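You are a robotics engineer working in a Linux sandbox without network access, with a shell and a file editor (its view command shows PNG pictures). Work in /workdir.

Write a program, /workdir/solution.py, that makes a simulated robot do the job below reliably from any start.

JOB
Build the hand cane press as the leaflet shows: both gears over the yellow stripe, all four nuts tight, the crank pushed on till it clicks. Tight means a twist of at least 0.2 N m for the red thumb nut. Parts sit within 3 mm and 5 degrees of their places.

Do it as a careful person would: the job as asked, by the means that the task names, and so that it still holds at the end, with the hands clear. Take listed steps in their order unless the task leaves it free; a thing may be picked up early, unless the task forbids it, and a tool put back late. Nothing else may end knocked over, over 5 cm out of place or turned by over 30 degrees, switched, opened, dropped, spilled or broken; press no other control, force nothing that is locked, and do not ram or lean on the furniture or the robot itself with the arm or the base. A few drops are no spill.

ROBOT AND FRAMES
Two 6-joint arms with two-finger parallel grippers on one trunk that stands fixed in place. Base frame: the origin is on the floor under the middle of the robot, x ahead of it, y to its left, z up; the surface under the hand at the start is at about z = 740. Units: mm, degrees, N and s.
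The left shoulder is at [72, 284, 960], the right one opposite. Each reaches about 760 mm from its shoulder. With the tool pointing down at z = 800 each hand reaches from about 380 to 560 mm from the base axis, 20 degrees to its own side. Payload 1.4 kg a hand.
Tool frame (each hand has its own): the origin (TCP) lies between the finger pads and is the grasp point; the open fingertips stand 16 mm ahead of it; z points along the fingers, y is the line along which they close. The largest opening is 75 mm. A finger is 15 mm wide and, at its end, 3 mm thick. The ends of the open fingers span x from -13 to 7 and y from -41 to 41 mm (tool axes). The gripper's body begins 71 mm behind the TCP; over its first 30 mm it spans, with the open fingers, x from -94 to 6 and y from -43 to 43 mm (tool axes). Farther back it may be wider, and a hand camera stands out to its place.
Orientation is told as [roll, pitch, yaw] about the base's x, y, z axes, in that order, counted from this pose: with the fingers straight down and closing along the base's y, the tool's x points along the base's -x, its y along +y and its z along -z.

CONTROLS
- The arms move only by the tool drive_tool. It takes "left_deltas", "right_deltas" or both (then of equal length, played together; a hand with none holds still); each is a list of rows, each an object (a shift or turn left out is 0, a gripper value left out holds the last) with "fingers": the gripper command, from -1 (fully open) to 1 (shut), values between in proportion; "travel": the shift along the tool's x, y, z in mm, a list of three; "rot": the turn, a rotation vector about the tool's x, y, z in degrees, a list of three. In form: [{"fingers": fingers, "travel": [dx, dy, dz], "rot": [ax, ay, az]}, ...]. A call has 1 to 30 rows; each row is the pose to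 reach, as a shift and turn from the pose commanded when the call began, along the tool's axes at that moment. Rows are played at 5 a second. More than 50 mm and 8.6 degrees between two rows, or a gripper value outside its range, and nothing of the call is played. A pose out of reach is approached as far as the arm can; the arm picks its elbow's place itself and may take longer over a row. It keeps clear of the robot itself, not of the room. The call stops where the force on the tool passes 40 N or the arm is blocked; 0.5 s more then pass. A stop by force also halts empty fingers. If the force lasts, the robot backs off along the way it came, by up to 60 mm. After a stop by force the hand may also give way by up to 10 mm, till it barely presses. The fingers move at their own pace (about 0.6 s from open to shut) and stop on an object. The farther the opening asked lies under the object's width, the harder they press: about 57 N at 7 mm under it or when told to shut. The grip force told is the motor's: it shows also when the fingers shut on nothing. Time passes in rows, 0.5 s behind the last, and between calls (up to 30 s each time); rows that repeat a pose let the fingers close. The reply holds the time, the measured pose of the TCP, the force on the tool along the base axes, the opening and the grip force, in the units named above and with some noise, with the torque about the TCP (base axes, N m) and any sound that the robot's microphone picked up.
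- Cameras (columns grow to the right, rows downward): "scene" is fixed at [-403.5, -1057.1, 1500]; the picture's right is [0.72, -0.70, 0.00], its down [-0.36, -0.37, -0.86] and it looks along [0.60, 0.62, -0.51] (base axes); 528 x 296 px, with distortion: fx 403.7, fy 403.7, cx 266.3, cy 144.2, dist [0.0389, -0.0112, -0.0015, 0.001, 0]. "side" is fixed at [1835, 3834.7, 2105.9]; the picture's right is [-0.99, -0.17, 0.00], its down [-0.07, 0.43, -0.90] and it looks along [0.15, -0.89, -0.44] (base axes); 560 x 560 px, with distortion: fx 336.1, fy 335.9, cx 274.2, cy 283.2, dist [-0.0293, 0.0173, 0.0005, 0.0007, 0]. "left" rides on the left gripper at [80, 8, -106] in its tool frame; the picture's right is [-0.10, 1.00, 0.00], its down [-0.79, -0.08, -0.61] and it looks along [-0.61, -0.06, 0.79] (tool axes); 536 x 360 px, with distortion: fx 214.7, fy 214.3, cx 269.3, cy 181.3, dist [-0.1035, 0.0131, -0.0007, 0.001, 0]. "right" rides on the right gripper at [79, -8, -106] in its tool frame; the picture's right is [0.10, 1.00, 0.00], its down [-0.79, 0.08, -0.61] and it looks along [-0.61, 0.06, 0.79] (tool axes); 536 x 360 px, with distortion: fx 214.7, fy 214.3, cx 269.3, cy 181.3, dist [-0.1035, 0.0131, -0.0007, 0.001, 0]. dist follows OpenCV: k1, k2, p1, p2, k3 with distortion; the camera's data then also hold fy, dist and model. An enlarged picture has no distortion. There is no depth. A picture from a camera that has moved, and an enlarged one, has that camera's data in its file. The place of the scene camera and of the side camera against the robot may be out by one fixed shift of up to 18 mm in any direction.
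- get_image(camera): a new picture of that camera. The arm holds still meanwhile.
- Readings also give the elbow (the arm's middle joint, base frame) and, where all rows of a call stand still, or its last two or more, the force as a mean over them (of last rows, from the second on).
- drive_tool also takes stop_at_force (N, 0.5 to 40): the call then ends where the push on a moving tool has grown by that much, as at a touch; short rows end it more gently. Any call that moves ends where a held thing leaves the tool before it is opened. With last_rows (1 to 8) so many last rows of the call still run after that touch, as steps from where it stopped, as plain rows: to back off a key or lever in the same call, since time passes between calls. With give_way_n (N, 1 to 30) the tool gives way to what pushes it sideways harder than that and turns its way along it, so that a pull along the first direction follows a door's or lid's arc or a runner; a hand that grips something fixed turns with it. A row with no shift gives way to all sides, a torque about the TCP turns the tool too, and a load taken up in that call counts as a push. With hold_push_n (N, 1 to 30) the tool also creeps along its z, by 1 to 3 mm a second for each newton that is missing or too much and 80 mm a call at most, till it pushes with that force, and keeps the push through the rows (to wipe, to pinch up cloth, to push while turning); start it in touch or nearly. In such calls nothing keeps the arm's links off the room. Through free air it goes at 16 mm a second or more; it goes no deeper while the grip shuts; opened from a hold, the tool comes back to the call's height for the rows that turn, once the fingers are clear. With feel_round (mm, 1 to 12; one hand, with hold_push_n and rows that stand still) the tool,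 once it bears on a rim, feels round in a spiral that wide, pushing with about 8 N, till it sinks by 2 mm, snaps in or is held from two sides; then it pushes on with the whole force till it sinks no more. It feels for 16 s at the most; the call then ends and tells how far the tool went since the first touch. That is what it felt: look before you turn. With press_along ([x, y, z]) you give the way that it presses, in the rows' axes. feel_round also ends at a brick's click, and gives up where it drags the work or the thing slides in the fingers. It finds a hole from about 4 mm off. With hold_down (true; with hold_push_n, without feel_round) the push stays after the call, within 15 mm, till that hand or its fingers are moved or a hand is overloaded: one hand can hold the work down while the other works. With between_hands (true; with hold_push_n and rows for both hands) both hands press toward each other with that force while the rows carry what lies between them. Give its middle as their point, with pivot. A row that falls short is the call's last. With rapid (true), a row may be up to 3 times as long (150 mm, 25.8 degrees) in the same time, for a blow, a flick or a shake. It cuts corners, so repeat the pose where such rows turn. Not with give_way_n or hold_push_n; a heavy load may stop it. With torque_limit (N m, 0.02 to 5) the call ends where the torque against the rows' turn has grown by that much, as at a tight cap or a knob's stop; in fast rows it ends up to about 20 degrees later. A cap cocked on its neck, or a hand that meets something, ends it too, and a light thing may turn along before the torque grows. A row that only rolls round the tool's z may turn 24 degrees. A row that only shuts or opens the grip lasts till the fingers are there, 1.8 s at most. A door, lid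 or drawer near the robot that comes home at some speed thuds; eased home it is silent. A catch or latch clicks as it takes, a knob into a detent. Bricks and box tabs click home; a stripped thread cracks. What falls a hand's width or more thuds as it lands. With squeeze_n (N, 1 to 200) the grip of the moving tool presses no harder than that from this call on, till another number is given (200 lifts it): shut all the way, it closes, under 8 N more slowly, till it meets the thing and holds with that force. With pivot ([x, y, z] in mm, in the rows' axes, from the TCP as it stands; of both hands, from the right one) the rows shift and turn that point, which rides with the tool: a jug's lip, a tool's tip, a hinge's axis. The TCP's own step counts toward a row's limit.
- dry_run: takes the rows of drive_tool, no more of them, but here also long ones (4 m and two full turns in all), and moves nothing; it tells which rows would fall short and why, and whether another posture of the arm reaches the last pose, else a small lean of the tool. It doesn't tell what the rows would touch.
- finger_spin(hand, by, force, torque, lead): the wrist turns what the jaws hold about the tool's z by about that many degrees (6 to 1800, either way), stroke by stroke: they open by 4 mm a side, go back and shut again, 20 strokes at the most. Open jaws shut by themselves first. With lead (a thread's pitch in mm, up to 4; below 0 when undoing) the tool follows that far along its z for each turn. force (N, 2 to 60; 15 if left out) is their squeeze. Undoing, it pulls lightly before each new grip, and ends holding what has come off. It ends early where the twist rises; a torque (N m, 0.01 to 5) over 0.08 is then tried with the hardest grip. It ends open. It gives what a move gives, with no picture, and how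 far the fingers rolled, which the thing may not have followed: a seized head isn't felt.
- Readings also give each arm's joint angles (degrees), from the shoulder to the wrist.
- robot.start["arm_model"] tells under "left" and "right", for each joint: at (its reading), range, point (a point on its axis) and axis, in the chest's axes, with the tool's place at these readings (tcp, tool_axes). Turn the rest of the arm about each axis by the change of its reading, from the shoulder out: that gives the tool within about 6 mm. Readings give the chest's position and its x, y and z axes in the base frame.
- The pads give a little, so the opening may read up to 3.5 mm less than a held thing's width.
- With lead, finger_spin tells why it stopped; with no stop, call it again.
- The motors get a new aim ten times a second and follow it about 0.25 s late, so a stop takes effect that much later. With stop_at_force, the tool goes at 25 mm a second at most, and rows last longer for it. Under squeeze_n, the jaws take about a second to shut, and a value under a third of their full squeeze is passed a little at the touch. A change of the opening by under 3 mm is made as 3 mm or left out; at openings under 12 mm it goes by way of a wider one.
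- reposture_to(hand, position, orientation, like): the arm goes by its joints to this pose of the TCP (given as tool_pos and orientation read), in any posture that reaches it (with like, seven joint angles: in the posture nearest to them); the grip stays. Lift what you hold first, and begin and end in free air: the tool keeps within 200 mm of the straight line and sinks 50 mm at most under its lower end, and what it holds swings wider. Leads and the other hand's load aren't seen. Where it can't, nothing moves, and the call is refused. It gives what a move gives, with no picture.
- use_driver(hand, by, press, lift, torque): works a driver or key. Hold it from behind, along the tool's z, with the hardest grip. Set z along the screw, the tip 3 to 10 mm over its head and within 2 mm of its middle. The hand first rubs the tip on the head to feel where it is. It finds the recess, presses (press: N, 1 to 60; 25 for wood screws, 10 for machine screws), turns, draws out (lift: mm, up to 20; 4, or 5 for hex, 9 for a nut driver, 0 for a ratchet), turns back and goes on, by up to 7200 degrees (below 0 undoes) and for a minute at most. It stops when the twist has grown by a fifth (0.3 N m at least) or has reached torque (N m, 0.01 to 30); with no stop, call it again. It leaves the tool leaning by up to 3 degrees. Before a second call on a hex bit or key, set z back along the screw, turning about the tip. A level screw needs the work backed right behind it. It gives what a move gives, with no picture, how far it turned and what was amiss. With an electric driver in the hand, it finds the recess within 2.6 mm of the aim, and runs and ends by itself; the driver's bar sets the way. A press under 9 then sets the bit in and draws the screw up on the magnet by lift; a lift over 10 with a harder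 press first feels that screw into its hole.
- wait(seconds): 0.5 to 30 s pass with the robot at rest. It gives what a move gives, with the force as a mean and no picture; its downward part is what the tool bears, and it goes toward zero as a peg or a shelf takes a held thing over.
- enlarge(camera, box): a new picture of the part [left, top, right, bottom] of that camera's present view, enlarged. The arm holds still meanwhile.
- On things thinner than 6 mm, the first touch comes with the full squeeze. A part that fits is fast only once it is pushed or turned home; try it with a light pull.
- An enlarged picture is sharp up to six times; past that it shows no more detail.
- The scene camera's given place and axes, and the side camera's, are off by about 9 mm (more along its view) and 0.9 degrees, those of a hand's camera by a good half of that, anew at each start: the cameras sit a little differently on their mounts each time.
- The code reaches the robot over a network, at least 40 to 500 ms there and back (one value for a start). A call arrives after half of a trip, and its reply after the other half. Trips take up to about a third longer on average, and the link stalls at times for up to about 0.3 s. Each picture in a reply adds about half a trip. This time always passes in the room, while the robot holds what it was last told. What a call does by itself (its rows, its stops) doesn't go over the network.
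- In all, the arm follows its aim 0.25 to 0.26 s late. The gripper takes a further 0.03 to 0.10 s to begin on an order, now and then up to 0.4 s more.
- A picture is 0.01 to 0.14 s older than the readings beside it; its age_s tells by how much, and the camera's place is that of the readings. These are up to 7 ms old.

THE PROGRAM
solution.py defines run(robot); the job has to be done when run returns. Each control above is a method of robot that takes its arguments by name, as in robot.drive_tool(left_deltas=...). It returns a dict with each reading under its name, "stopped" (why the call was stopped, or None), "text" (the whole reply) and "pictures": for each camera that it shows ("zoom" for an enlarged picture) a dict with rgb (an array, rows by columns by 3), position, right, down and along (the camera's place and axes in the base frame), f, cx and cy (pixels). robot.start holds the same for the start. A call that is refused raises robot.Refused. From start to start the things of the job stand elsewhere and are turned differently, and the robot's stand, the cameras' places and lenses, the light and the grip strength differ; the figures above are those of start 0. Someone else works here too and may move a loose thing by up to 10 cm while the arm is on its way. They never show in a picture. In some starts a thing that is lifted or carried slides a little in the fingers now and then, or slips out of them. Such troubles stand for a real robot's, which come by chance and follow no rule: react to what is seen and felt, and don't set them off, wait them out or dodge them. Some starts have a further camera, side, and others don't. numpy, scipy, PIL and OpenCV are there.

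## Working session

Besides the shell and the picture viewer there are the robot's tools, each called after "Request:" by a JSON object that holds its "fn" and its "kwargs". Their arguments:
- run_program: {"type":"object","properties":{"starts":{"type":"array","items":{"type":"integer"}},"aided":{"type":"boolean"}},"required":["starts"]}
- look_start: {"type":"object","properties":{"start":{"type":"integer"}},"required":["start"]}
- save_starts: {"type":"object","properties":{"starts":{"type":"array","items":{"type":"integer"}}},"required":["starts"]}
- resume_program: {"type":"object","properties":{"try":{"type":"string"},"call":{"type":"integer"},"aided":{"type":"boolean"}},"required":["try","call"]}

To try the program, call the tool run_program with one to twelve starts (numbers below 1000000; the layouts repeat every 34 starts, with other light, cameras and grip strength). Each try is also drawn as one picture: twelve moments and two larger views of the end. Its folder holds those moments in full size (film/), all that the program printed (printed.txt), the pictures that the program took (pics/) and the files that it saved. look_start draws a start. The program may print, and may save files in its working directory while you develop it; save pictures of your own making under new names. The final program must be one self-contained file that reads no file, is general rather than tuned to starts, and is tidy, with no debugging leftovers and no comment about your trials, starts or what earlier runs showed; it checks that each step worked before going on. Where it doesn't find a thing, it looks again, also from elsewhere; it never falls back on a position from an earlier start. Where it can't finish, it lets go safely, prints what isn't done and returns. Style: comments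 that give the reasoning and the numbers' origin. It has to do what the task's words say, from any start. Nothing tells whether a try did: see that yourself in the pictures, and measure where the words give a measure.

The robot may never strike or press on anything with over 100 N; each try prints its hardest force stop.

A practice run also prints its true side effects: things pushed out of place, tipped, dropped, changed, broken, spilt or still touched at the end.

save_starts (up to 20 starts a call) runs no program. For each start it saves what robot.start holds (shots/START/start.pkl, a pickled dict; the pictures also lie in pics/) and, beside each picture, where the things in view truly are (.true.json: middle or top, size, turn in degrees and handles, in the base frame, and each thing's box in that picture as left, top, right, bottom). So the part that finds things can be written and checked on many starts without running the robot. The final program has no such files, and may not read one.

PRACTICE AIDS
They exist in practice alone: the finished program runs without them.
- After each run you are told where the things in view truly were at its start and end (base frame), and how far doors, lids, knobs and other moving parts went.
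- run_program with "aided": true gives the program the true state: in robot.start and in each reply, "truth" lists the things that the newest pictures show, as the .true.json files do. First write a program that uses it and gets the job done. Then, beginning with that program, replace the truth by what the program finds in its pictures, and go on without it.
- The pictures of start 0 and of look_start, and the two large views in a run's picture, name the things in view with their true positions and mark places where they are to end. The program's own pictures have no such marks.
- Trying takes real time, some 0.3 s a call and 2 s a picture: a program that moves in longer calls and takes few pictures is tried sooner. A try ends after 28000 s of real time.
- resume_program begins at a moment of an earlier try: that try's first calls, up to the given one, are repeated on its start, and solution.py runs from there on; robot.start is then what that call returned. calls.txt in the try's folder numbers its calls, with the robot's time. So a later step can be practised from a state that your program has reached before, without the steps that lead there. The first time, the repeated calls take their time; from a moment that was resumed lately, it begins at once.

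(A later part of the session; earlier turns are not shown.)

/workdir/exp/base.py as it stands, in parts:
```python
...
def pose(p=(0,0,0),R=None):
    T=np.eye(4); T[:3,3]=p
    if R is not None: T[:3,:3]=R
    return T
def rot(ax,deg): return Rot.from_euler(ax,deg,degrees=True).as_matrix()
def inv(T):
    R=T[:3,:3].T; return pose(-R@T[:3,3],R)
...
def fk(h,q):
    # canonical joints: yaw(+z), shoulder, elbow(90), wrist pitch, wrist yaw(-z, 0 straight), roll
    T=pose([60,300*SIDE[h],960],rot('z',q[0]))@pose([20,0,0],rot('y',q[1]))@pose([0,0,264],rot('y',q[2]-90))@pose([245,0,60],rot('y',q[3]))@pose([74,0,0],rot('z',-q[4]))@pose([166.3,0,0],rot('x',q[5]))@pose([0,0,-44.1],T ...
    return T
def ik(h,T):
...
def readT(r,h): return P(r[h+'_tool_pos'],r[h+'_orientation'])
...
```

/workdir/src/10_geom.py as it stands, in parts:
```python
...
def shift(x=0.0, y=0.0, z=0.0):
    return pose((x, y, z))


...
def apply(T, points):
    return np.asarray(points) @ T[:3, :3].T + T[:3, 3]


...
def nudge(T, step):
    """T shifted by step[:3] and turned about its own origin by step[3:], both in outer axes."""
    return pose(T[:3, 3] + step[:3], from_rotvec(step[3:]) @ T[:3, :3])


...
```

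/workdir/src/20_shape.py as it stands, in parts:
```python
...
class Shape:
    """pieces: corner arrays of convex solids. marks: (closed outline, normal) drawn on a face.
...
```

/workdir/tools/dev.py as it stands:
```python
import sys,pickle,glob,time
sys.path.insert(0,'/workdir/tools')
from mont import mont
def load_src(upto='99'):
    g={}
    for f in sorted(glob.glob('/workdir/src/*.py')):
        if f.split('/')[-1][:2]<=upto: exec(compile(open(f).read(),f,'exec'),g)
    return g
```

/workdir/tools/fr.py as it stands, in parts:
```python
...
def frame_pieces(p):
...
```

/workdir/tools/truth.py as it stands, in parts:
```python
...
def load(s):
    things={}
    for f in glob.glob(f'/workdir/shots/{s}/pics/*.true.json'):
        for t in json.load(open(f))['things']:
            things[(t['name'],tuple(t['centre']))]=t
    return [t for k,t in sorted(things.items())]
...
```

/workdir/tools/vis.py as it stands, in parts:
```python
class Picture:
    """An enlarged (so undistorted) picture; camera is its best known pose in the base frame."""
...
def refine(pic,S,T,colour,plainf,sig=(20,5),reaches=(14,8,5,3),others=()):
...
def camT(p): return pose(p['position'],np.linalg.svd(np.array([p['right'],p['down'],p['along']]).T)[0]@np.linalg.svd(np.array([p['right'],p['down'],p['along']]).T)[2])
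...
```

View /workdir/view/a.png

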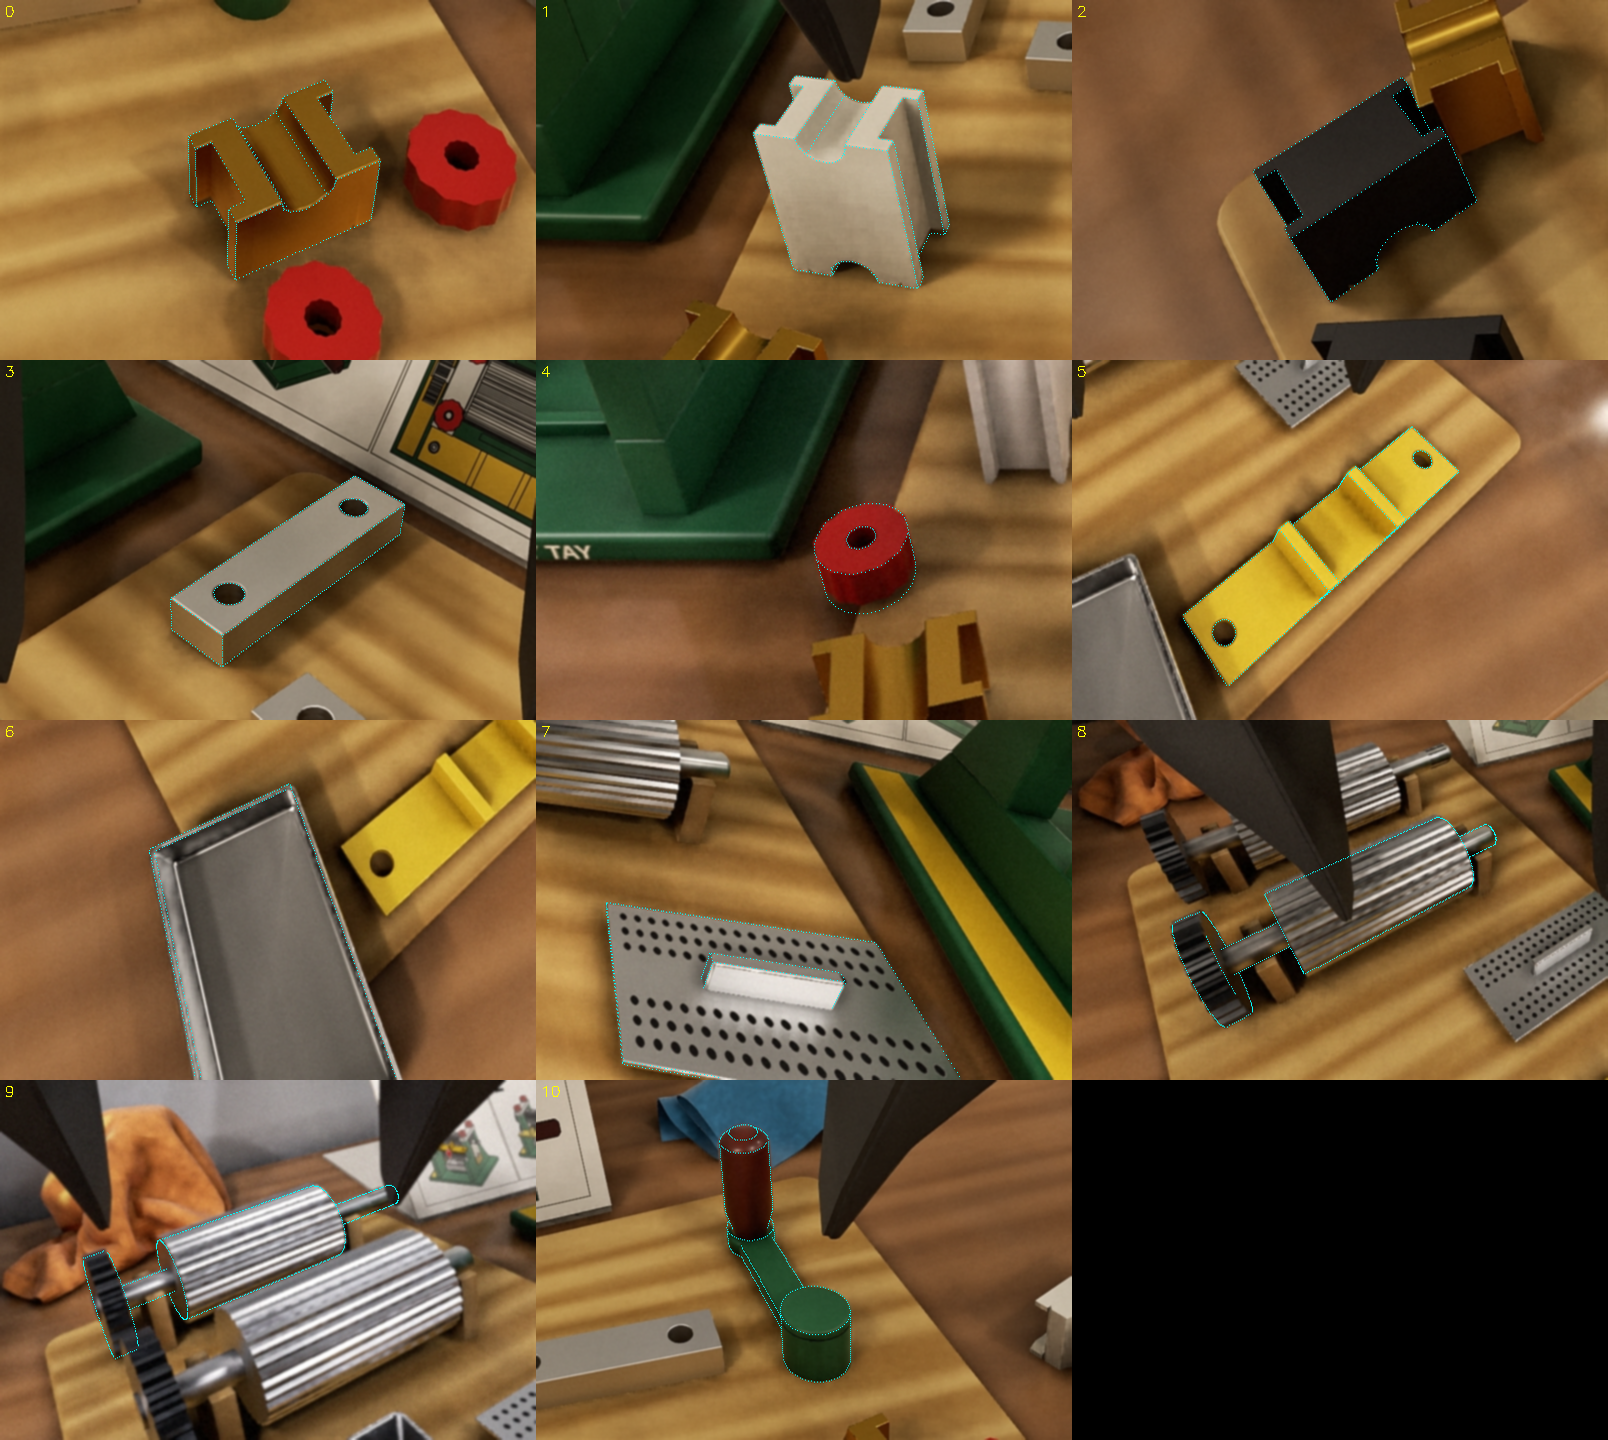

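```bash
cd /workdir; export OPENBLAS_NUM_THREADS=1; cat > /tmp/c.py <<'E'
sys_=__import__('sys'); sys_.path.insert(0,'/workdir/tools'); sys_.path.insert(0,'/workdir/exp')
from dev import *
import base
from scipy.optimize import least_squares
globals().update(load_src('20')); exec(open('/workdir/tools/fr.py').read()); exec(open('/workdir/tools/vis.py').read())
np.set_printoptions(precision=2,suppress=True,linewidth=200)
FP=pickle.load(open('/tmp/frfit2.pkl','rb'))[0]
_,Ts,meta,sc=pickle.load(open('/tmp/frfit.pkl','rb'))
S=Shape(*frame_pieces(FP))
plain=lambda p:(p[:,2]<152.5)&~((p[:,0]<-75)&(p[:,0]>-98)&(abs(p[:,1])<78))&~((p[:,2]>85.5)&(p[:,1]<-50))
LL={r:pickle.load(open(f'/workdir/runs/{r}/shots.pkl','rb')) for r in ('009_start11','009_start1')}
D=[]
for (run,i),T in zip(meta,Ts):
    st=pickle.load(open(f'/workdir/shots/{run.split("start")[1]}/start.pkl','rb'))
    s=LL[run][i]; pic=Picture(s['pic'],camT(s['pic'])); T,_,info=refine(pic,S,T,'green',plain(S.points),reaches=(5,3,3))
    h=s['h']; M=inv(base.readT(st,h))@camT(st['pictures'][h]); Tr=pic.camera@inv(M)
    D.append((run,h,base.ik(h,Tr),M,inv(pic.camera)@T,s['r'][h+'_contact_force'],s['r'][h+'_ft_torque']))
def jac(h,q):
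    T=base.fk(h,q); return np.array([gap(T,base.fk(h,q+np.eye(6)[j]*.01))/.01 for j in range(6)]).T
src=open('/dev/stdin').read() if 0 else ''
def torque(h,q):
    def V(q):
        T1=pose([0,0,0],rot('z',q[0]))@pose([20,0,0],rot('y',q[1])); T2=T1@pose([0,0,264],rot('y',q[2]-90)); T3=T2@pose([245,0,60],rot('y',q[3])); T=base.fk(h,q)
        return 9.81e-3*(1.4*apply(T1,[0,0,132])[2]+1.0*apply(T2,[120,0,50])[2]+.8*apply(T3,[60,0,30])[2]+.9*apply(T,[-35,0,-110])[2])
    return -np.array([(V(q+np.eye(6)[j]*.01)-V(q))/np.radians(.01) for j in range(6)])
for run,F0 in (('009_start11',pose([497,181,740],rot('z',-89))),('009_start1',pose([613,40,740],rot('z',-90)))):
  for h in('right','left'):
    d=[x for x in D if x[0]==run and x[1]==h]
    tq=[torque(h,x[2]) for x in d]
    def Fw(p,x,t):
        CF=x[4]@shift(0,0,90); CF[:3,3]*=1+p[18]/100
        return base.fk(h,x[2]+p[:6]+p[12:18]*t)@nudge(np.eye(4),p[6:12])@x[3]@CF
    def res(p):
        o=[gap(F0@shift(0,0,90+p[19]),Fw(p,x,t))*[1,1,1,4,4,4] for x,t in zip(d,tq)]
        return np.r_[np.ravel(o),p[:6]/3,p[6:9]/4,p[9:12]/.5,p[12:18]/[1,.2,.2,1,1,1],p[18]/2,p[19]/3]
    r=least_squares(res,np.zeros(20)); e=r.fun[:6*len(d)].reshape(-1,6)/[1,1,1,4,4,4]; p=r.x
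    print(run,h,'rms',np.sqrt((e**2).mean(0)),'p',p[:6],p[6:12],p[12:18],'scale%',p[18:])
    if run=='009_start1' or h=='left':
      pq=d[0][2]
      for x,t in zip(d,tq):
        q=x[2]+p[:6]+p[12:18]*t
        Tt=F0@shift(0,0,90+p[19])@inv(Fw(p,x,t))@base.fk(h,q)
        print('  q',x[2].round(),'dir',np.sign(x[2]-pq).astype(int),'res',base.ik(h,Tt)-q,'tq',t[1:5].round(1)); pq=x[2]
E
python3 /tmp/c.py
```

```text
009_start11 right rms [1.35 1.31 0.78 0.18 0.17 0.25] p [ 0.78  0.97  0.66 -1.53  2.25 -2.53] [-1.44  5.82  4.84  0.84 -0.79 -0.14] [ 0.    0.01 -0.13  0.17 -0.72 -0.23] scale% [-4.44 -3.  ]
009_start11 left rms [1.07 0.9  1.49 0.22 0.45 0.13] p [ 0.53  3.92 -2.59  3.5   0.4   1.5 ] [ 1.39  4.67  7.67  0.47 -0.36 -0.01] [-0.   -0.24  0.2  -0.61 -0.73  0.28] scale% [-0.33 -8.23]
  q [-10.  19.  62.  85.   7.  88.] dir [0 0 0 0 0 0] res [ 0.26  1.55 -2.63  1.71  0.14 -0.01] tq [8.5 5.6 0.6 0. ]
  q [ 7.  8. 95. 63. 30. 94.] dir [ 1 -1  1 -1  1  1] res [-0.15  0.27 -0.21 -0.04  0.03 -0.19] tq [ 7.3  6.1  0.6 -0.2]
  q [ 21.   7. 104.  62.  44.  94.] dir [ 1 -1  1 -1  1  1] res [-0.29  0.03  0.27 -0.64 -0.03 -0.39] tq [ 6.9  5.9  0.5 -0.3]
  q [-12.  31.  60.  79.   9.  34.] dir [-1  1 -1  1 -1 -1] res [ 0.21  1.91 -3.    1.62 -0.01 -0.01] tq [10.3  5.7  0.5 -0. ]
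  q [-6. 10. 87. 64. 13. 28.] dir [ 1 -1  1 -1  1 -1] res [-0.25  0.43 -0.83  0.68 -0.14 -0.14] tq [ 7.7  6.1  0.7 -0.1]
  q [-20.  11.  76.  75.  -3.  44.] dir [-1  1 -1  1 -1  1] res [ 0.35  0.39 -1.08  0.9   0.4   0.17] tq [7.5 5.8 0.6 0.1]
  q [-5. 15. 75. 74. 13. -5.] dir [ 1  1 -1 -1  1 -1] res [-0.37  0.56 -1.2   0.72 -0.3  -0.22] tq [ 8.2  5.9  0.6 -0.1]
  q [-12.  22.  75.  67.   5.  -6.] dir [-1  1  1 -1 -1 -1] res [ 0.04  1.25 -2.01  1.26 -0.11 -0.02] tq [ 9.3  6.   0.6 -0.1]
  q [-10.   2.  92.  63.   6. -13.] dir [ 1 -1  1 -1  1 -1] res [-0.43 -0.56  0.4  -0.12 -0.37 -0.15] tq [ 6.4  6.1  0.8 -0.1]
  q [-13. -38. 149.  17.   3. -10.] dir [-1 -1  1 -1 -1  1] res [-0.3  -1.4   2.58 -2.34 -0.34 -0.23] tq [ 1.4  6.8  1.4 -0. ]
  q [-31.   8.  87.  66. -17.  -1.] dir [-1  1 -1  1 -1  1] res [ 0.15 -0.31  0.22 -0.1   0.09  0.27] tq [7.2 6.  0.7 0.1]
  q [-14.  23.  60.  82.   1. -26.] dir [ 1  1 -1  1  1 -1] res [-0.46  1.76 -3.1   1.89 -0.41 -0.25] tq [ 9.1  5.6  0.6 -0. ]
  q [-14.  16.  75.  72.   1. -32.] dir [ 1 -1  1 -1 -1 -1] res [-0.41  0.84 -1.45  0.93 -0.38 -0.3 ] tq [ 8.4  5.9  0.6 -0.1]
  q [-51. -10. 127.  37. -44. -46.] dir [-1 -1  1 -1 -1 -1] res [ 0.19 -0.2   1.4  -1.74 -0.07  0.49] tq [4.6 6.2 0.8 0.3]
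009_start1 right rms [0.94 1.21 0.64 0.12 0.23 0.2 ] p [-0.33  0.57  0.46 -0.51 -1.04 -2.98] [ 2.27  2.94 -3.4  -0.37 -0.32 -0.12] [ 0.   -0.   -0.04 -0.01 -0.57  0.03] scale% [-3.16 -2.77]
  q [53. 45. 54. 55. 40. 57.] dir [0 0 0 0 0 0] res [ 0.03 -1.27  2.94 -2.14  0.34 -0.17] tq [12.5  6.3  0.9 -0.2]
  q [59. 32. 80. 40. 45. 17.] dir [ 1 -1  1 -1  1 -1] res [-0.05  0.11  0.59 -0.86  0.26 -0.12] tq [10.9  6.3  0.8 -0.3]
  q [ 44.  15. 118.  -6.  23.  30.] dir [-1 -1  1 -1 -1  1] res [ 0.09 -0.34  0.54 -0.33 -0.07 -0.43] tq [ 8.5  6.3  1.4 -0.1]
  q [41. 35. 55. 58. 16. 17.] dir [-1  1 -1  1 -1 -1] res [ 0.23 -0.83  1.65 -1.09  0.16  0.14] tq [11.3  6.2  1.  -0.1]
  q [ 49.  20. 109.   1.  30.  -8.] dir [ 1 -1  1 -1  1 -1] res [-0.07  0.08  0.   -0.12  0.11 -0.17] tq [ 9.3  6.3  1.3 -0.2]
  q [44. 26. 79. 36. 19. -2.] dir [-1  1 -1  1 -1  1] res [ 0.31 -0.13  0.22 -0.16  0.22  0.03] tq [10.5  6.6  1.1 -0.1]
  q [37. 35. 59. 52.  9.  9.] dir [-1  1 -1  1 -1  1] res [ 0.19 -0.25  0.48 -0.34  0.1   0.03] tq [11.5  6.4  1.  -0.1]
  q [ 30.   5. 113.  14.  -3. -10.] dir [-1 -1  1 -1 -1 -1] res [ 0.1   0.07  0.05 -0.13  0.01 -0.01] tq [7.4 6.7 1.3 0. ]
  q [ 25.   8. 121.  -4. -13.  -7.] dir [-1  1  1 -1 -1  1] res [ 0.02 -0.02 -0.12  0.19 -0.07 -0.2 ] tq [7.6 6.4 1.4 0.1]
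  q [ 26.  28.  70.  47. -11.  -7.] dir [ 1  1 -1  1  1  1] res [-0.09  0.12 -0.34  0.27  0.17  0.19] tq [10.6  6.5  1.1  0.1]
  q [ 22.  36.  52.  62. -17. -17.] dir [-1  1 -1  1 -1 -1] res [ 0.23  0.68 -1.36  0.8   0.26  0.24] tq [11.3  6.2  0.9  0.1]
  q [  9.  31.  81.  35. -41. -21.] dir [-1 -1  1 -1 -1 -1] res [-0.05  0.56 -1.12  1.   -0.11 -0.14] tq [10.9  6.4  0.9  0.3]
  q [ 10.  19. 105.  14. -40. -58.] dir [ 1 -1  1 -1  1 -1] res [ 0.   -0.08 -0.51  0.71  0.35  0.3 ] tq [9.2 6.3 1.2 0.2]
  q [  4.  39.  71.  44. -50. -37.] dir [-1  1 -1  1 -1  1] res [ 0.07  0.48 -1.23  1.04  0.07 -0.2 ] tq [11.8  6.3  0.8  0.3]
009_start1 left rms [1.55 1.21 1.6  0.14 0.33 0.2 ] p [-0.7  -2.82 -1.77 -1.5  -1.06 -3.18] [ 2.25 -1.44 -3.07 -0.52 -0.69 -0.07] [-0.    0.14  0.4   0.24  0.7   0.24] scale% [-1.85  8.16]
  q [ 1. 29. 80. 47. 45. 71.] dir [0 0 0 0 0 0] res [-0.13 -0.43  0.76 -0.37 -0.18 -0.06] tq [10.6  6.3  0.8 -0.3]
  q [-12.  54.  21.  86.  24.  35.] dir [-1  1 -1  1 -1 -1] res [ 0.15 -3.89  6.96 -4.08 -0.1   0.07] tq [12.5  5.4  0.7 -0.2]
  q [-28.  49.  34.  72.   1.  38.] dir [-1 -1  1 -1 -1  1] res [-0.04 -1.56  3.26 -1.52 -0.18 -0.4 ] tq [12.5  5.9  0.8  0. ]
  q [-26.  10.  97.  34.   1.  35.] dir [ 1 -1  1 -1 -1 -1] res [-0.48  0.47 -0.87  0.66 -0.48 -0.37] tq [8.2 6.6 1.1 0. ]
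  q [-21.  28.  70.  49.   9.  16.] dir [ 1  1 -1  1  1 -1] res [-0.17 -0.01  0.09 -0.16 -0.18 -0.12] tq [10.6  6.4  1.  -0. ]
  q [-15.   6. 112.  18.  17.   5.] dir [ 1 -1  1 -1  1 -1] res [-0.08  0.36 -0.61  0.42 -0.07  0.02] tq [ 7.5  6.6  1.2 -0.1]
  q [-34.  11. 105.  20. -11.  21.] dir [-1  1 -1  1 -1  1] res [-0.17  0.42 -0.72  0.48 -0.42 -0.41] tq [8.3 6.6 1.2 0.1]
  q [-22.  24.  66.  59.   5. -13.] dir [ 1  1 -1  1  1 -1] res [ 0.13 -0.37  0.97 -0.78  0.28  0.23] tq [ 9.9  6.2  1.  -0.1]
  q [-27.  12.  96.  32.  -2. -17.] dir [-1 -1  1 -1 -1 -1] res [ 0.4   0.1  -0.11 -0.1   0.42  0.1 ] tq [ 8.5  6.6  1.1 -0. ]
  q [-50.  14. 116.   5. -41.  -3.] dir [-1  1  1 -1 -1  1] res [ 0.06  0.05 -0.52  0.79  0.03 -0.21] tq [8.3 6.2 1.2 0.2]
  q [-49.   9. 114.  14. -36. -14.] dir [ 1 -1 -1  1  1 -1] res [-0.28  0.08 -0.39  0.48 -0.01  0.05] tq [7.8 6.3 1.1 0.2]
  q [-53.  17. 104.  21. -44. -18.] dir [-1  1 -1  1 -1 -1] res [-0.07  0.06 -0.41  0.62 -0.2  -0.27] tq [8.9 6.3 1.  0.3]
  q [-30.  43.  35.  77.  -8. -44.] dir [ 1  1 -1  1  1 -1] res [-0.06 -2.82  5.83 -3.3  -0.04 -0.02] tq [11.7  5.7  0.9  0. ]
  q [-28.  40.  50.  63.  -8. -47.] dir [ 1 -1  1 -1  1 -1] res [-0.08 -1.49  3.06 -2.   -0.07  0.01] tq [11.8  6.2  0.9  0. ]
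```

```bash
cd /workdir; ls -la . exp src tools runs | head -100; cat exp/base.py
```

```text
.:
total 48
drwxr-xr-x 10 agent agent 4096 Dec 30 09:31 .
drwxr-xr-x 22 root  root  4096 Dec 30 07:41 ..
drwxr-xr-x  2 agent agent 4096 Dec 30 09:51 exp
drwxr-xr-x  2 agent agent 4096 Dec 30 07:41 pics
drwxr-xr-x 14 agent agent 4096 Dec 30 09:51 runs
drwxr-xr-x 36 agent agent 4096 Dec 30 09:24 shots
-rw-r--r--  1 agent agent 7569 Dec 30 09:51 solution.py
drwxr-xr-x  2 agent agent 4096 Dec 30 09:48 src
drwxr-xr-x  3 agent agent 4096 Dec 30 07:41 start0
drwxr-xr-x  2 agent agent 4096 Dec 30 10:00 tools
drwxr-xr-x  2 agent agent 4096 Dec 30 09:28 view

exp:
total 28
drwxr-xr-x  2 agent agent 4096 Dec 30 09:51 .
drwxr-xr-x 10 agent agent 4096 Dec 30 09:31 ..
-rw-r--r--  1 agent agent 5181 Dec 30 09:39 base.py
-rw-r--r--  1 agent agent  985 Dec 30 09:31 e1.py
-rw-r--r--  1 agent agent 1783 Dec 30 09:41 e2.py
-rw-r--r--  1 agent agent 2388 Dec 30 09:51 e3.py

runs:
total 56
drwxr-xr-x 14 agent agent 4096 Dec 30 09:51 .
drwxr-xr-x 10 agent agent 4096 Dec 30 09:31 ..
drwxr-xr-x  3 agent agent 4096 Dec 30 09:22 002_start1
drwxr-xr-x  4 agent agent 4096 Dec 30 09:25 004_start1
drwxr-xr-x  4 agent agent 4096 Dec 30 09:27 005_start1
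drwxr-xr-x  4 agent agent 4096 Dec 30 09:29 006_start1
drwxr-xr-x  4 agent agent 4096 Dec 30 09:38 007_start1
drwxr-xr-x  4 agent agent 4096 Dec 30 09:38 007_start6
drwxr-xr-x  4 agent agent 4096 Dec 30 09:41 008_start1
drwxr-xr-x  4 agent agent 4096 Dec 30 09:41 008_start11
drwxr-xr-x  4 agent agent 4096 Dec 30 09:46 009_start1
drwxr-xr-x  4 agent agent 4096 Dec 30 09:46 009_start11
drwxr-xr-x  4 agent agent 4096 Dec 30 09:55 010_start1
drwxr-xr-x  4 agent agent 4096 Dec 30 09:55 010_start16

src:
total 24
drwxr-xr-x  2 agent agent 4096 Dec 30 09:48 .
drwxr-xr-x 10 agent agent 4096 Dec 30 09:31 ..
-rw-r--r--  1 agent agent  153 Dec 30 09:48 00_head.py
-rw-r--r--  1 agent agent 2183 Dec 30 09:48 10_geom.py
-rw-r--r--  1 agent agent 6557 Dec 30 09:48 20_shape.py

tools:
total 44
drwxr-xr-x  2 agent agent 4096 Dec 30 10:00 .
drwxr-xr-x 10 agent agent 4096 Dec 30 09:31 ..
-rw-r--r--  1 agent agent  266 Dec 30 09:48 dev.py
-rw-r--r--  1 agent agent 1214 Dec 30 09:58 fr.py
-rw-r--r--  1 agent agent 1463 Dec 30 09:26 kin.py
-rw-r--r--  1 agent agent  547 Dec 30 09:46 mont.py
-rw-r--r--  1 agent agent 3265 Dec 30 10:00 partsP.py
-rw-r--r--  1 agent agent  804 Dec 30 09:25 truth.py
-rw-r--r--  1 agent agent 9424 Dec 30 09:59 vis.py
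import numpy as np, cv2, pickle, time
from scipy.spatial.transform import Rotation as Rot
np.set_printoptions(precision=2,suppress=True,linewidth=200)
R0=np.diag([-1.,1,-1])
def pose(p=(0,0,0),R=None):
    T=np.eye(4); T[:3,3]=p
    if R is not None: T[:3,:3]=R
    return T
def rot(ax,deg): return Rot.from_euler(ax,deg,degrees=True).as_matrix()
def inv(T):
    R=T[:3,:3].T; return pose(-R@T[:3,3],R)
def ori2R(o): return Rot.from_euler('xyz',o,degrees=True).as_matrix()@R0
def R2ori(R): return Rot.from_matrix(R@R0).as_euler('xyz',degrees=True)
def P(p,o): return pose(p,ori2R(o))
def rv(R): return Rot.from_matrix(R).as_rotvec(degrees=True)
SIDE={'left':1,'right':-1}
TOOL=np.array([[0,0,1.],[0,1,0],[-1,0,0]])
def fk(h,q):
    # canonical joints: yaw(+z), shoulder, elbow(90), wrist pitch, wrist yaw(-z, 0 straight), roll
    T=pose([60,300*SIDE[h],960],rot('z',q[0]))@pose([20,0,0],rot('y',q[1]))@pose([0,0,264],rot('y',q[2]-90))@pose([245,0,60],rot('y',q[3]))@pose([74,0,0],rot('z',-q[4]))@pose([166.3,0,0],rot('x',q[5]))@pose([0,0,-44.1],TOOL)
    return T
def ik(h,T):
    R=T[:3,:3]; W=T[:3,3]-166.3*R[:,2]-44.1*R[:,0]-[60,300*SIDE[h],960]
    q1=np.degrees(np.arctan2(W[1],W[0])); Rp=rot('z',-q1)@R; z=Rp[:,2]
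    q5=-np.degrees(np.arcsin(np.clip(z[1],-1,1))); ph=np.arctan2(-z[2],z[0])
    r=np.hypot(W[0],W[1])-20-74*np.cos(ph); hh=W[2]+74*np.sin(ph)
    L1,L2=264,np.hypot(245,60); d=np.hypot(r,hh)
    c=(d*d-L1*L1-L2*L2)/(2*L1*L2)
    if abs(c)>1: return None
    e=np.arccos(c); q2=np.degrees(np.arctan2(r,hh)-np.arctan2(L2*np.sin(e),L1+L2*np.cos(e)))
    q3=np.degrees(e+np.arctan2(60,245)); q4=np.degrees(ph)-q2-(q3-90)
    M=(rot('y',np.degrees(ph))@rot('z',-q5)).T@Rp@TOOL.T
    q6=np.degrees(np.arctan2(M[2,1],M[1,1]))
    return np.array([q1,q2,q3,q4,q5,q6])
def ok(q): return q is not None and abs(q[3])<87 and abs(q[4])<86 and abs(q[5])<116 and q[2]>20
def canon(h,a):
    a=np.array(a)[[0,1,3,4,5,6]]; a[4]-=90
    if h=='left': a[[0,4,5]]*=-1
    return a
def readT(r,h): return P(r[h+'_tool_pos'],r[h+'_orientation'])
def interp(A,B,mm=40,deg=7):
    d=B[:3,3]-A[:3,3]; w=rv(A[:3,:3].T@B[:3,:3])
    n=int(max(1,np.ceil(np.linalg.norm(d)/mm),np.ceil(np.linalg.norm(w)/deg)))
    return [pose(A[:3,3]+d*k/n,A[:3,:3]@Rot.from_rotvec(w*k/n,degrees=True).as_matrix()) for k in range(1,n+1)]
class Arm:
    def __init__(s,robot,h):
        s.robot=robot;s.h=h;s.r=robot.start;s.cmd=readT(s.r,h);s.log=[]
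    def T(s): return readT(s.r,s.h)
    def q(s): return canon(s.h,s.r[s.h+'_joint angles'])
    def note(s,tag): s.log.append((tag,s.cmd.copy(),{k:v for k,v in s.r.items() if k not in('pictures','text')}))
    def repo(s,T):
        s.r=s.robot.reposture_to(hand=s.h,position=T[:3,3].tolist(),orientation=R2ori(T[:3,:3]).tolist()); s.cmd=T.copy(); s.note('repo')
    def rows(s,Ts,f=None,**kw):
        for i in range(0,len(Ts),30):
            rows=[]
            for T in Ts[i:i+30]:
                D=inv(s.cmd)@T; row={'travel':D[:3,3].tolist(),'rot':rv(D[:3,:3]).tolist()}
                if f is not None: row['fingers']=f
                rows.append(row)
            s.r=s.robot.drive_tool(**{s.h+'_deltas':rows},**kw); s.cmd=T.copy()
            if s.r['stopped']: print('STOP',s.r['stopped']); s.cmd=s.T(); s.note('stop'); return s.r
        s.note('rows'); return s.r
    def go(s,T,mm=40,deg=7,f=None,**kw): return s.rows(interp(s.cmd,T,mm,deg),f,**kw)
    def goq(s,T):
        a=ik(s.h,s.cmd);b=ik(s.h,T); n=int(np.ceil(np.abs(a-b).max()/3))+1
        return s.rows([fk(s.h,a+(b-a)*k/n) for k in range(1,n+1)])
def camT(p): return pose(p['position'],np.array([p['right'],p['down'],p['along']]).T)
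def project(p,X):
    Xc=(np.atleast_2d(X)-p['position'])@np.array([p['right'],p['down'],p['along']]).T
    x=Xc[:,:2]/Xc[:,2:]
    if 'dist' in p:
        k1,k2,p1,p2,k3=p['dist']; r2=(x**2).sum(1,keepdims=True); x=x*(1+k1*r2+k2*r2**2)
    return x*p['f']+[p['cx'],p['cy']]
def aimpose(h,X,dist,az,el,roll=0,off=20):
    # tool pose whose camera stands dist from X, at azimuth az/elevation el; X lies off degrees above the picture's middle
    d=np.array([np.cos(np.radians(el))*np.cos(np.radians(az)),np.cos(np.radians(el))*np.sin(np.radians(az)),-np.sin(np.radians(el))])
    R=rot('z',az)@rot('y',-(90-el-37.6+off))@R0
    R=Rot.from_rotvec(d*roll,degrees=True).as_matrix()@R
    return pose(np.array(X)-dist*d-R@[80,8*SIDE[h],-106],R)
class Shots:
    def __init__(s,robot): s.robot=robot; s.L=[]
    def wide(s,A,tag=''):
        r=s.robot.get_image(camera=A.h); p=r['pictures'][A.h]; s.w=p
        s.L.append(dict(tag=tag,h=A.h,pic=p,r={k:v for k,v in A.r.items() if k not in('pictures','text')})); return p
    def zoom(s,A,X,rad,tag=''):
        u=project(s.w,X)[0]; dd=np.linalg.norm(np.array(X)-s.w['position']); hh=max(30,rad/dd*215); w=hh*1.49
        hh=min(hh,179);w=min(w,267)
        cx=np.clip(u[0],w,536-w);cy=np.clip(u[1],hh,360-hh)
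        r=s.robot.enlarge(camera=A.h,box=[int(cx-w),int(cy-hh),int(cx+w),int(cy+hh)]); p=r['pictures']['zoom']
        s.L.append(dict(tag=tag,h=A.h,pic=p,r={k:v for k,v in A.r.items() if k not in('pictures','text')})); return p
    def save(s,n='shots.pkl'): pickle.dump(s.L,open(n,'wb'))
```

```bash
cd /workdir; cat src/00_head.py src/10_geom.py src/20_shape.py; cat tools/dev.py tools/mont.py
```

```text
import itertools

import cv2
import numpy as np
from scipy.spatial import ConvexHull
from scipy.spatial.transform import Rotation

cv2.setNumThreads(1)

# ----------------------------------------------------------------------------
# Rigid motions: 4 x 4 matrices, in mm and degrees
# ----------------------------------------------------------------------------
UP = np.array([0.0, 0.0, 1.0])


def pose(place=(0, 0, 0), axes=None):
    T = np.eye(4)
    T[:3, 3] = place
    if axes is not None:
        T[:3, :3] = axes
    return T


def rot(axis, degrees):
    """Turn matrix about 'x', 'y' or 'z'; an array of angles gives a stack of them."""
    a = np.radians(degrees)
    k = 'xyz'.index(axis)
    i, j = (k + 1) % 3, (k + 2) % 3
    R = np.zeros(np.shape(a) + (3, 3))
    R[..., k, k] = 1
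    R[..., i, i] = R[..., j, j] = np.cos(a)
    R[..., j, i] = np.sin(a)
    R[..., i, j] = -np.sin(a)
    return R


def turn(axis, degrees):
    return pose(axes=rot(axis, degrees))


def shift(x=0.0, y=0.0, z=0.0):
    return pose((x, y, z))


def from_rotvec(w):
    return cv2.Rodrigues(np.radians(np.asarray(w, float)))[0]


def rotvec(R):
    return Rotation.from_matrix(R).as_rotvec(degrees=True)


def inv(T):
    R = T[:3, :3].T
    return pose(-R @ T[:3, 3], R)


def apply(T, points):
    return np.asarray(points) @ T[:3, :3].T + T[:3, 3]


def norm(v, axis=-1):
    return np.sqrt(np.sum(np.square(v), axis=axis))


def unit(v):
    return v / np.maximum(norm(v), 1e-9)[..., None]


def nudge(T, step):
    """T shifted by step[:3] and turned about its own origin by step[3:], both in outer axes."""
    return pose(T[:3, 3] + step[:3], from_rotvec(step[3:]) @ T[:3, :3])


def gap(A, B):
    """The step that nudges A on to B."""
    return np.r_[B[:3, 3] - A[:3, 3], rotvec(B[:3, :3] @ A[:3, :3].T)]


def line(A, B, mm, degrees):
    """Poses from after A up to B, at most mm and degrees apart."""
    step = gap(A, B)
    n = int(max(1, np.ceil(norm(step[:3]) / mm), np.ceil(norm(step[3:]) / degrees)))
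    return [nudge(A, step * k / n) for k in range(1, n + 1)]


def angle(a, b):
    return np.degrees(np.arccos(np.clip(np.sum(unit(a) * unit(b), axis=-1), -1, 1)))


def least_turn(a, b):
    """The smallest turn that takes direction a to direction b."""
    return from_rotvec(unit(np.cross(a, b)) * angle(a, b))


# ----------------------------------------------------------------------------
# Solid models: unions of convex pieces, with their edges and surface sampled
# ----------------------------------------------------------------------------
def box(x, y, z):
    return np.array(list(itertools.product(x, y, z)), float)


def prism(axis, span, outline):
    """A convex outline in the two other coordinates, drawn out along an axis."""
    k = 'xyz'.index(axis)
    return np.vstack([np.insert(np.array(outline, float), k, s, axis=1) for s in span])


def circle(radius, middle=(0, 0), sides=20):
    a = np.arange(sides) * 2 * np.pi / sides
    return radius * np.c_[np.cos(a), np.sin(a)] + middle


def lathe(axis, profile, middle=(0, 0), sides=20):
    """A convex body of revolution; profile lists (place along the axis, radius)."""
    return np.vstack([prism(axis, [s], circle(r, middle, sides)) for s, r in profile])


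def mirrored(pieces, axis):
    flip = np.where(np.arange(3) == 'xyz'.index(axis), -1, 1)
    return list(pieces) + [p * flip for p in pieces]


class Shape:
    """pieces: corner arrays of convex solids. marks: (closed outline, normal) drawn on a face.

    pitch is the distance between the sample points on edges; the surface gets one per 2 pitches.
    """

    def __init__(self, pieces, marks=(), pitch=2.0):
        self.corners = np.vstack(list(pieces) + [m for m, _ in marks])
        self.middle = (self.corners.min(0) + self.corners.max(0)) / 2
        self.radius = norm(self.corners - self.middle).max()
        planes, edges, faces, first = [], [], [], 0
        for piece in pieces:
            hull = ConvexHull(piece)
            n = hull.equations[:, :3]
            planes.append(np.unique(hull.equations.round(5) + 0.0, axis=0))
            faces += [(piece[s], m) for s, m in zip(hull.simplices, n)]
            for i, (simplex, beside) in enumerate(zip(hull.simplices, hull.neighbors)):
                for k, j in enumerate(beside):
                    if j > i and n[i] @ n[j] < 0.9995:
                        edges.append([*(np.delete(simplex, k) + first), *n[i], *n[j]])
            first += len(piece)
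        self.planes = np.vstack(planes).astype(np.float32)
        self.firsts = np.cumsum([0] + [len(p) for p in planes[:-1]])
        for outline, n in marks:
            edges += [[first + i, first + (i + 1) % len(outline), *n, *n] for i in range(len(outline))]
            first += len(outline)
        self._sample_edges(np.array(edges), pitch)
        self._sample_surface(faces, 2 * pitch)

    def _sample_edges(self, edges, pitch):
        ends = edges[:, :2].astype(int)
        count = np.maximum(1, np.round(norm(np.diff(self.corners[ends], axis=1)[:, 0]) / pitch)).astype(int)
        which = np.repeat(np.arange(len(edges)), count)
        part = np.concatenate([(np.arange(n) + 0.5) / n for n in count])[:, None]
        a, b = self.corners[ends[which, 0]], self.corners[ends[which, 1]]
        p, n1, n2 = a + part * (b - a), edges[which, 2:5], edges[which, 5:8]
        # Where two pieces join, an edge of one is no edge of the whole: there is matter beside it.
        out, side = unit(n1 + n2), unit(n1 - n2)
        free = np.ones(len(p), bool)
        for probe in (out, n1 + 0.6 * side, n2 - 0.6 * side):
            free &= self.distance(p + 0.3 * probe) > 0.02
        self.ends, self.part = ends[which][free], part[free]
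        self.points, self.tangents, self.n1, self.n2 = p[free], unit(b - a)[free], n1[free], n2[free]
        bend = np.sum(self.n1 * self.n2, axis=1)
        # Facets of a round face meet at under 32 degrees and show only as its outline.
        self.sharp = (bend < 0.85) | (bend > 0.9999)

    def _sample_surface(self, faces, pitch):
        corners, normals = np.array([f for f, _ in faces]), np.array([n for _, n in faces])
        area = norm(np.cross(corners[:, 1] - corners[:, 0], corners[:, 2] - corners[:, 0])) / 2
        n = int(area.sum() / pitch ** 2) + 1
        which = np.searchsorted(np.cumsum(area), (np.arange(n) + 0.5) * area.sum() / n)
        weights = np.random.default_rng(0).dirichlet([1, 1, 1], n)
        p = np.einsum('nk,nkj->nj', weights, corners[which])
        outer = self.distance(p + 0.3 * normals[which]) > 0.02
        self.skin, self.skin_normals = p[outer], normals[which][outer]

    def distance(self, points):
        """How far points are from the solid (negative inside); errs on the near side at corners."""
        d = np.asarray(points, np.float32) @ self.planes[:, :3].T + self.planes[:, 3]
        return np.maximum.reduceat(d, self.firsts, axis=-1).min(-1)

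    def hides(self, points, eye, grown):
        """For each point, whether the solid, grown by so many mm, lies between it and the eye."""
        ray = points - eye
        along = np.clip(ray @ (self.middle - eye) / np.sum(ray * ray, axis=1), 0, 1)
        near = norm(eye + along[:, None] * ray - self.middle) < self.radius + abs(grown)
        hidden = np.zeros(len(points), bool)
        if near.any():
            at_point = points[near].astype(np.float32) @ self.planes[:, :3].T + (self.planes[:, 3] - grown)
            at_eye = (self.planes[:, :3] @ eye + self.planes[:, 3] - grown).astype(np.float32)
            with np.errstate(divide='ignore', invalid='ignore'):
                t = at_point / (at_point - at_eye)
            enter = np.where(at_point > 0, np.where(at_eye > 0, 2, t), 0)
            leave = np.where((at_eye > 0) & (at_point <= 0), t, 1)
            hidden[near] = (np.maximum.reduceat(enter, self.firsts, axis=1)
                            < np.minimum.reduceat(leave, self.firsts, axis=1)).any(1)
        return hidden

    def seen_edges(self, eye, most=None):
        """Edge samples that an eye (in the shape's axes) sees, and which of them are outline."""
        view = unit(eye - self.points)
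        f1, f2 = np.sum(view * self.n1, axis=1), np.sum(view * self.n2, axis=1)
        outline = (f1 > 0) != (f2 > 0)
        seen = np.flatnonzero(outline | (self.sharp & (f1 > 0.12) & (f2 > 0.12)))
        if most and len(seen) > 2 * most:
            seen = seen[np.linspace(0, len(seen) - 1, 2 * most).astype(int)]
        seen = seen[~self.hides(self.points[seen], eye, -0.05)]
        return seen, outline[seen]

    def seen_skin(self, eye, most):
        seen = np.flatnonzero(np.sum(unit(eye - self.skin) * self.skin_normals, axis=1) > 0.2)
        if len(seen) > most:
            seen = seen[np.linspace(0, len(seen) - 1, most).astype(int)]
        return seen[~self.hides(self.skin[seen], eye, -0.05)]


import sys,pickle,glob,time
sys.path.insert(0,'/workdir/tools')
from mont import mont
def load_src(upto='99'):
    g={}
    for f in sorted(glob.glob('/workdir/src/*.py')):
        if f.split('/')[-1][:2]<=upto: exec(compile(open(f).read(),f,'exec'),g)
    return g
import cv2,numpy as np
def mont(ims,nx,path,scale=1,flip=True,labels=None):
    out=[]
    for k,i in enumerate(ims):
        i=i[::-1,::-1] if flip else i
        i=cv2.resize(np.ascontiguousarray(i[:,:,::-1]),(int(536*scale),int(360*scale)),interpolation=cv2.INTER_AREA if i.shape[1]>536*scale else cv2.INTER_CUBIC)
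        cv2.putText(i,str(labels[k] if labels else k),(4,16),0,0.5,(0,255,255),1); out.append(i)
    while len(out)%nx: out.append(out[0]*0)
    cv2.imwrite(path,np.vstack([np.hstack(out[j:j+nx]) for j in range(0,len(out),nx)]))
```

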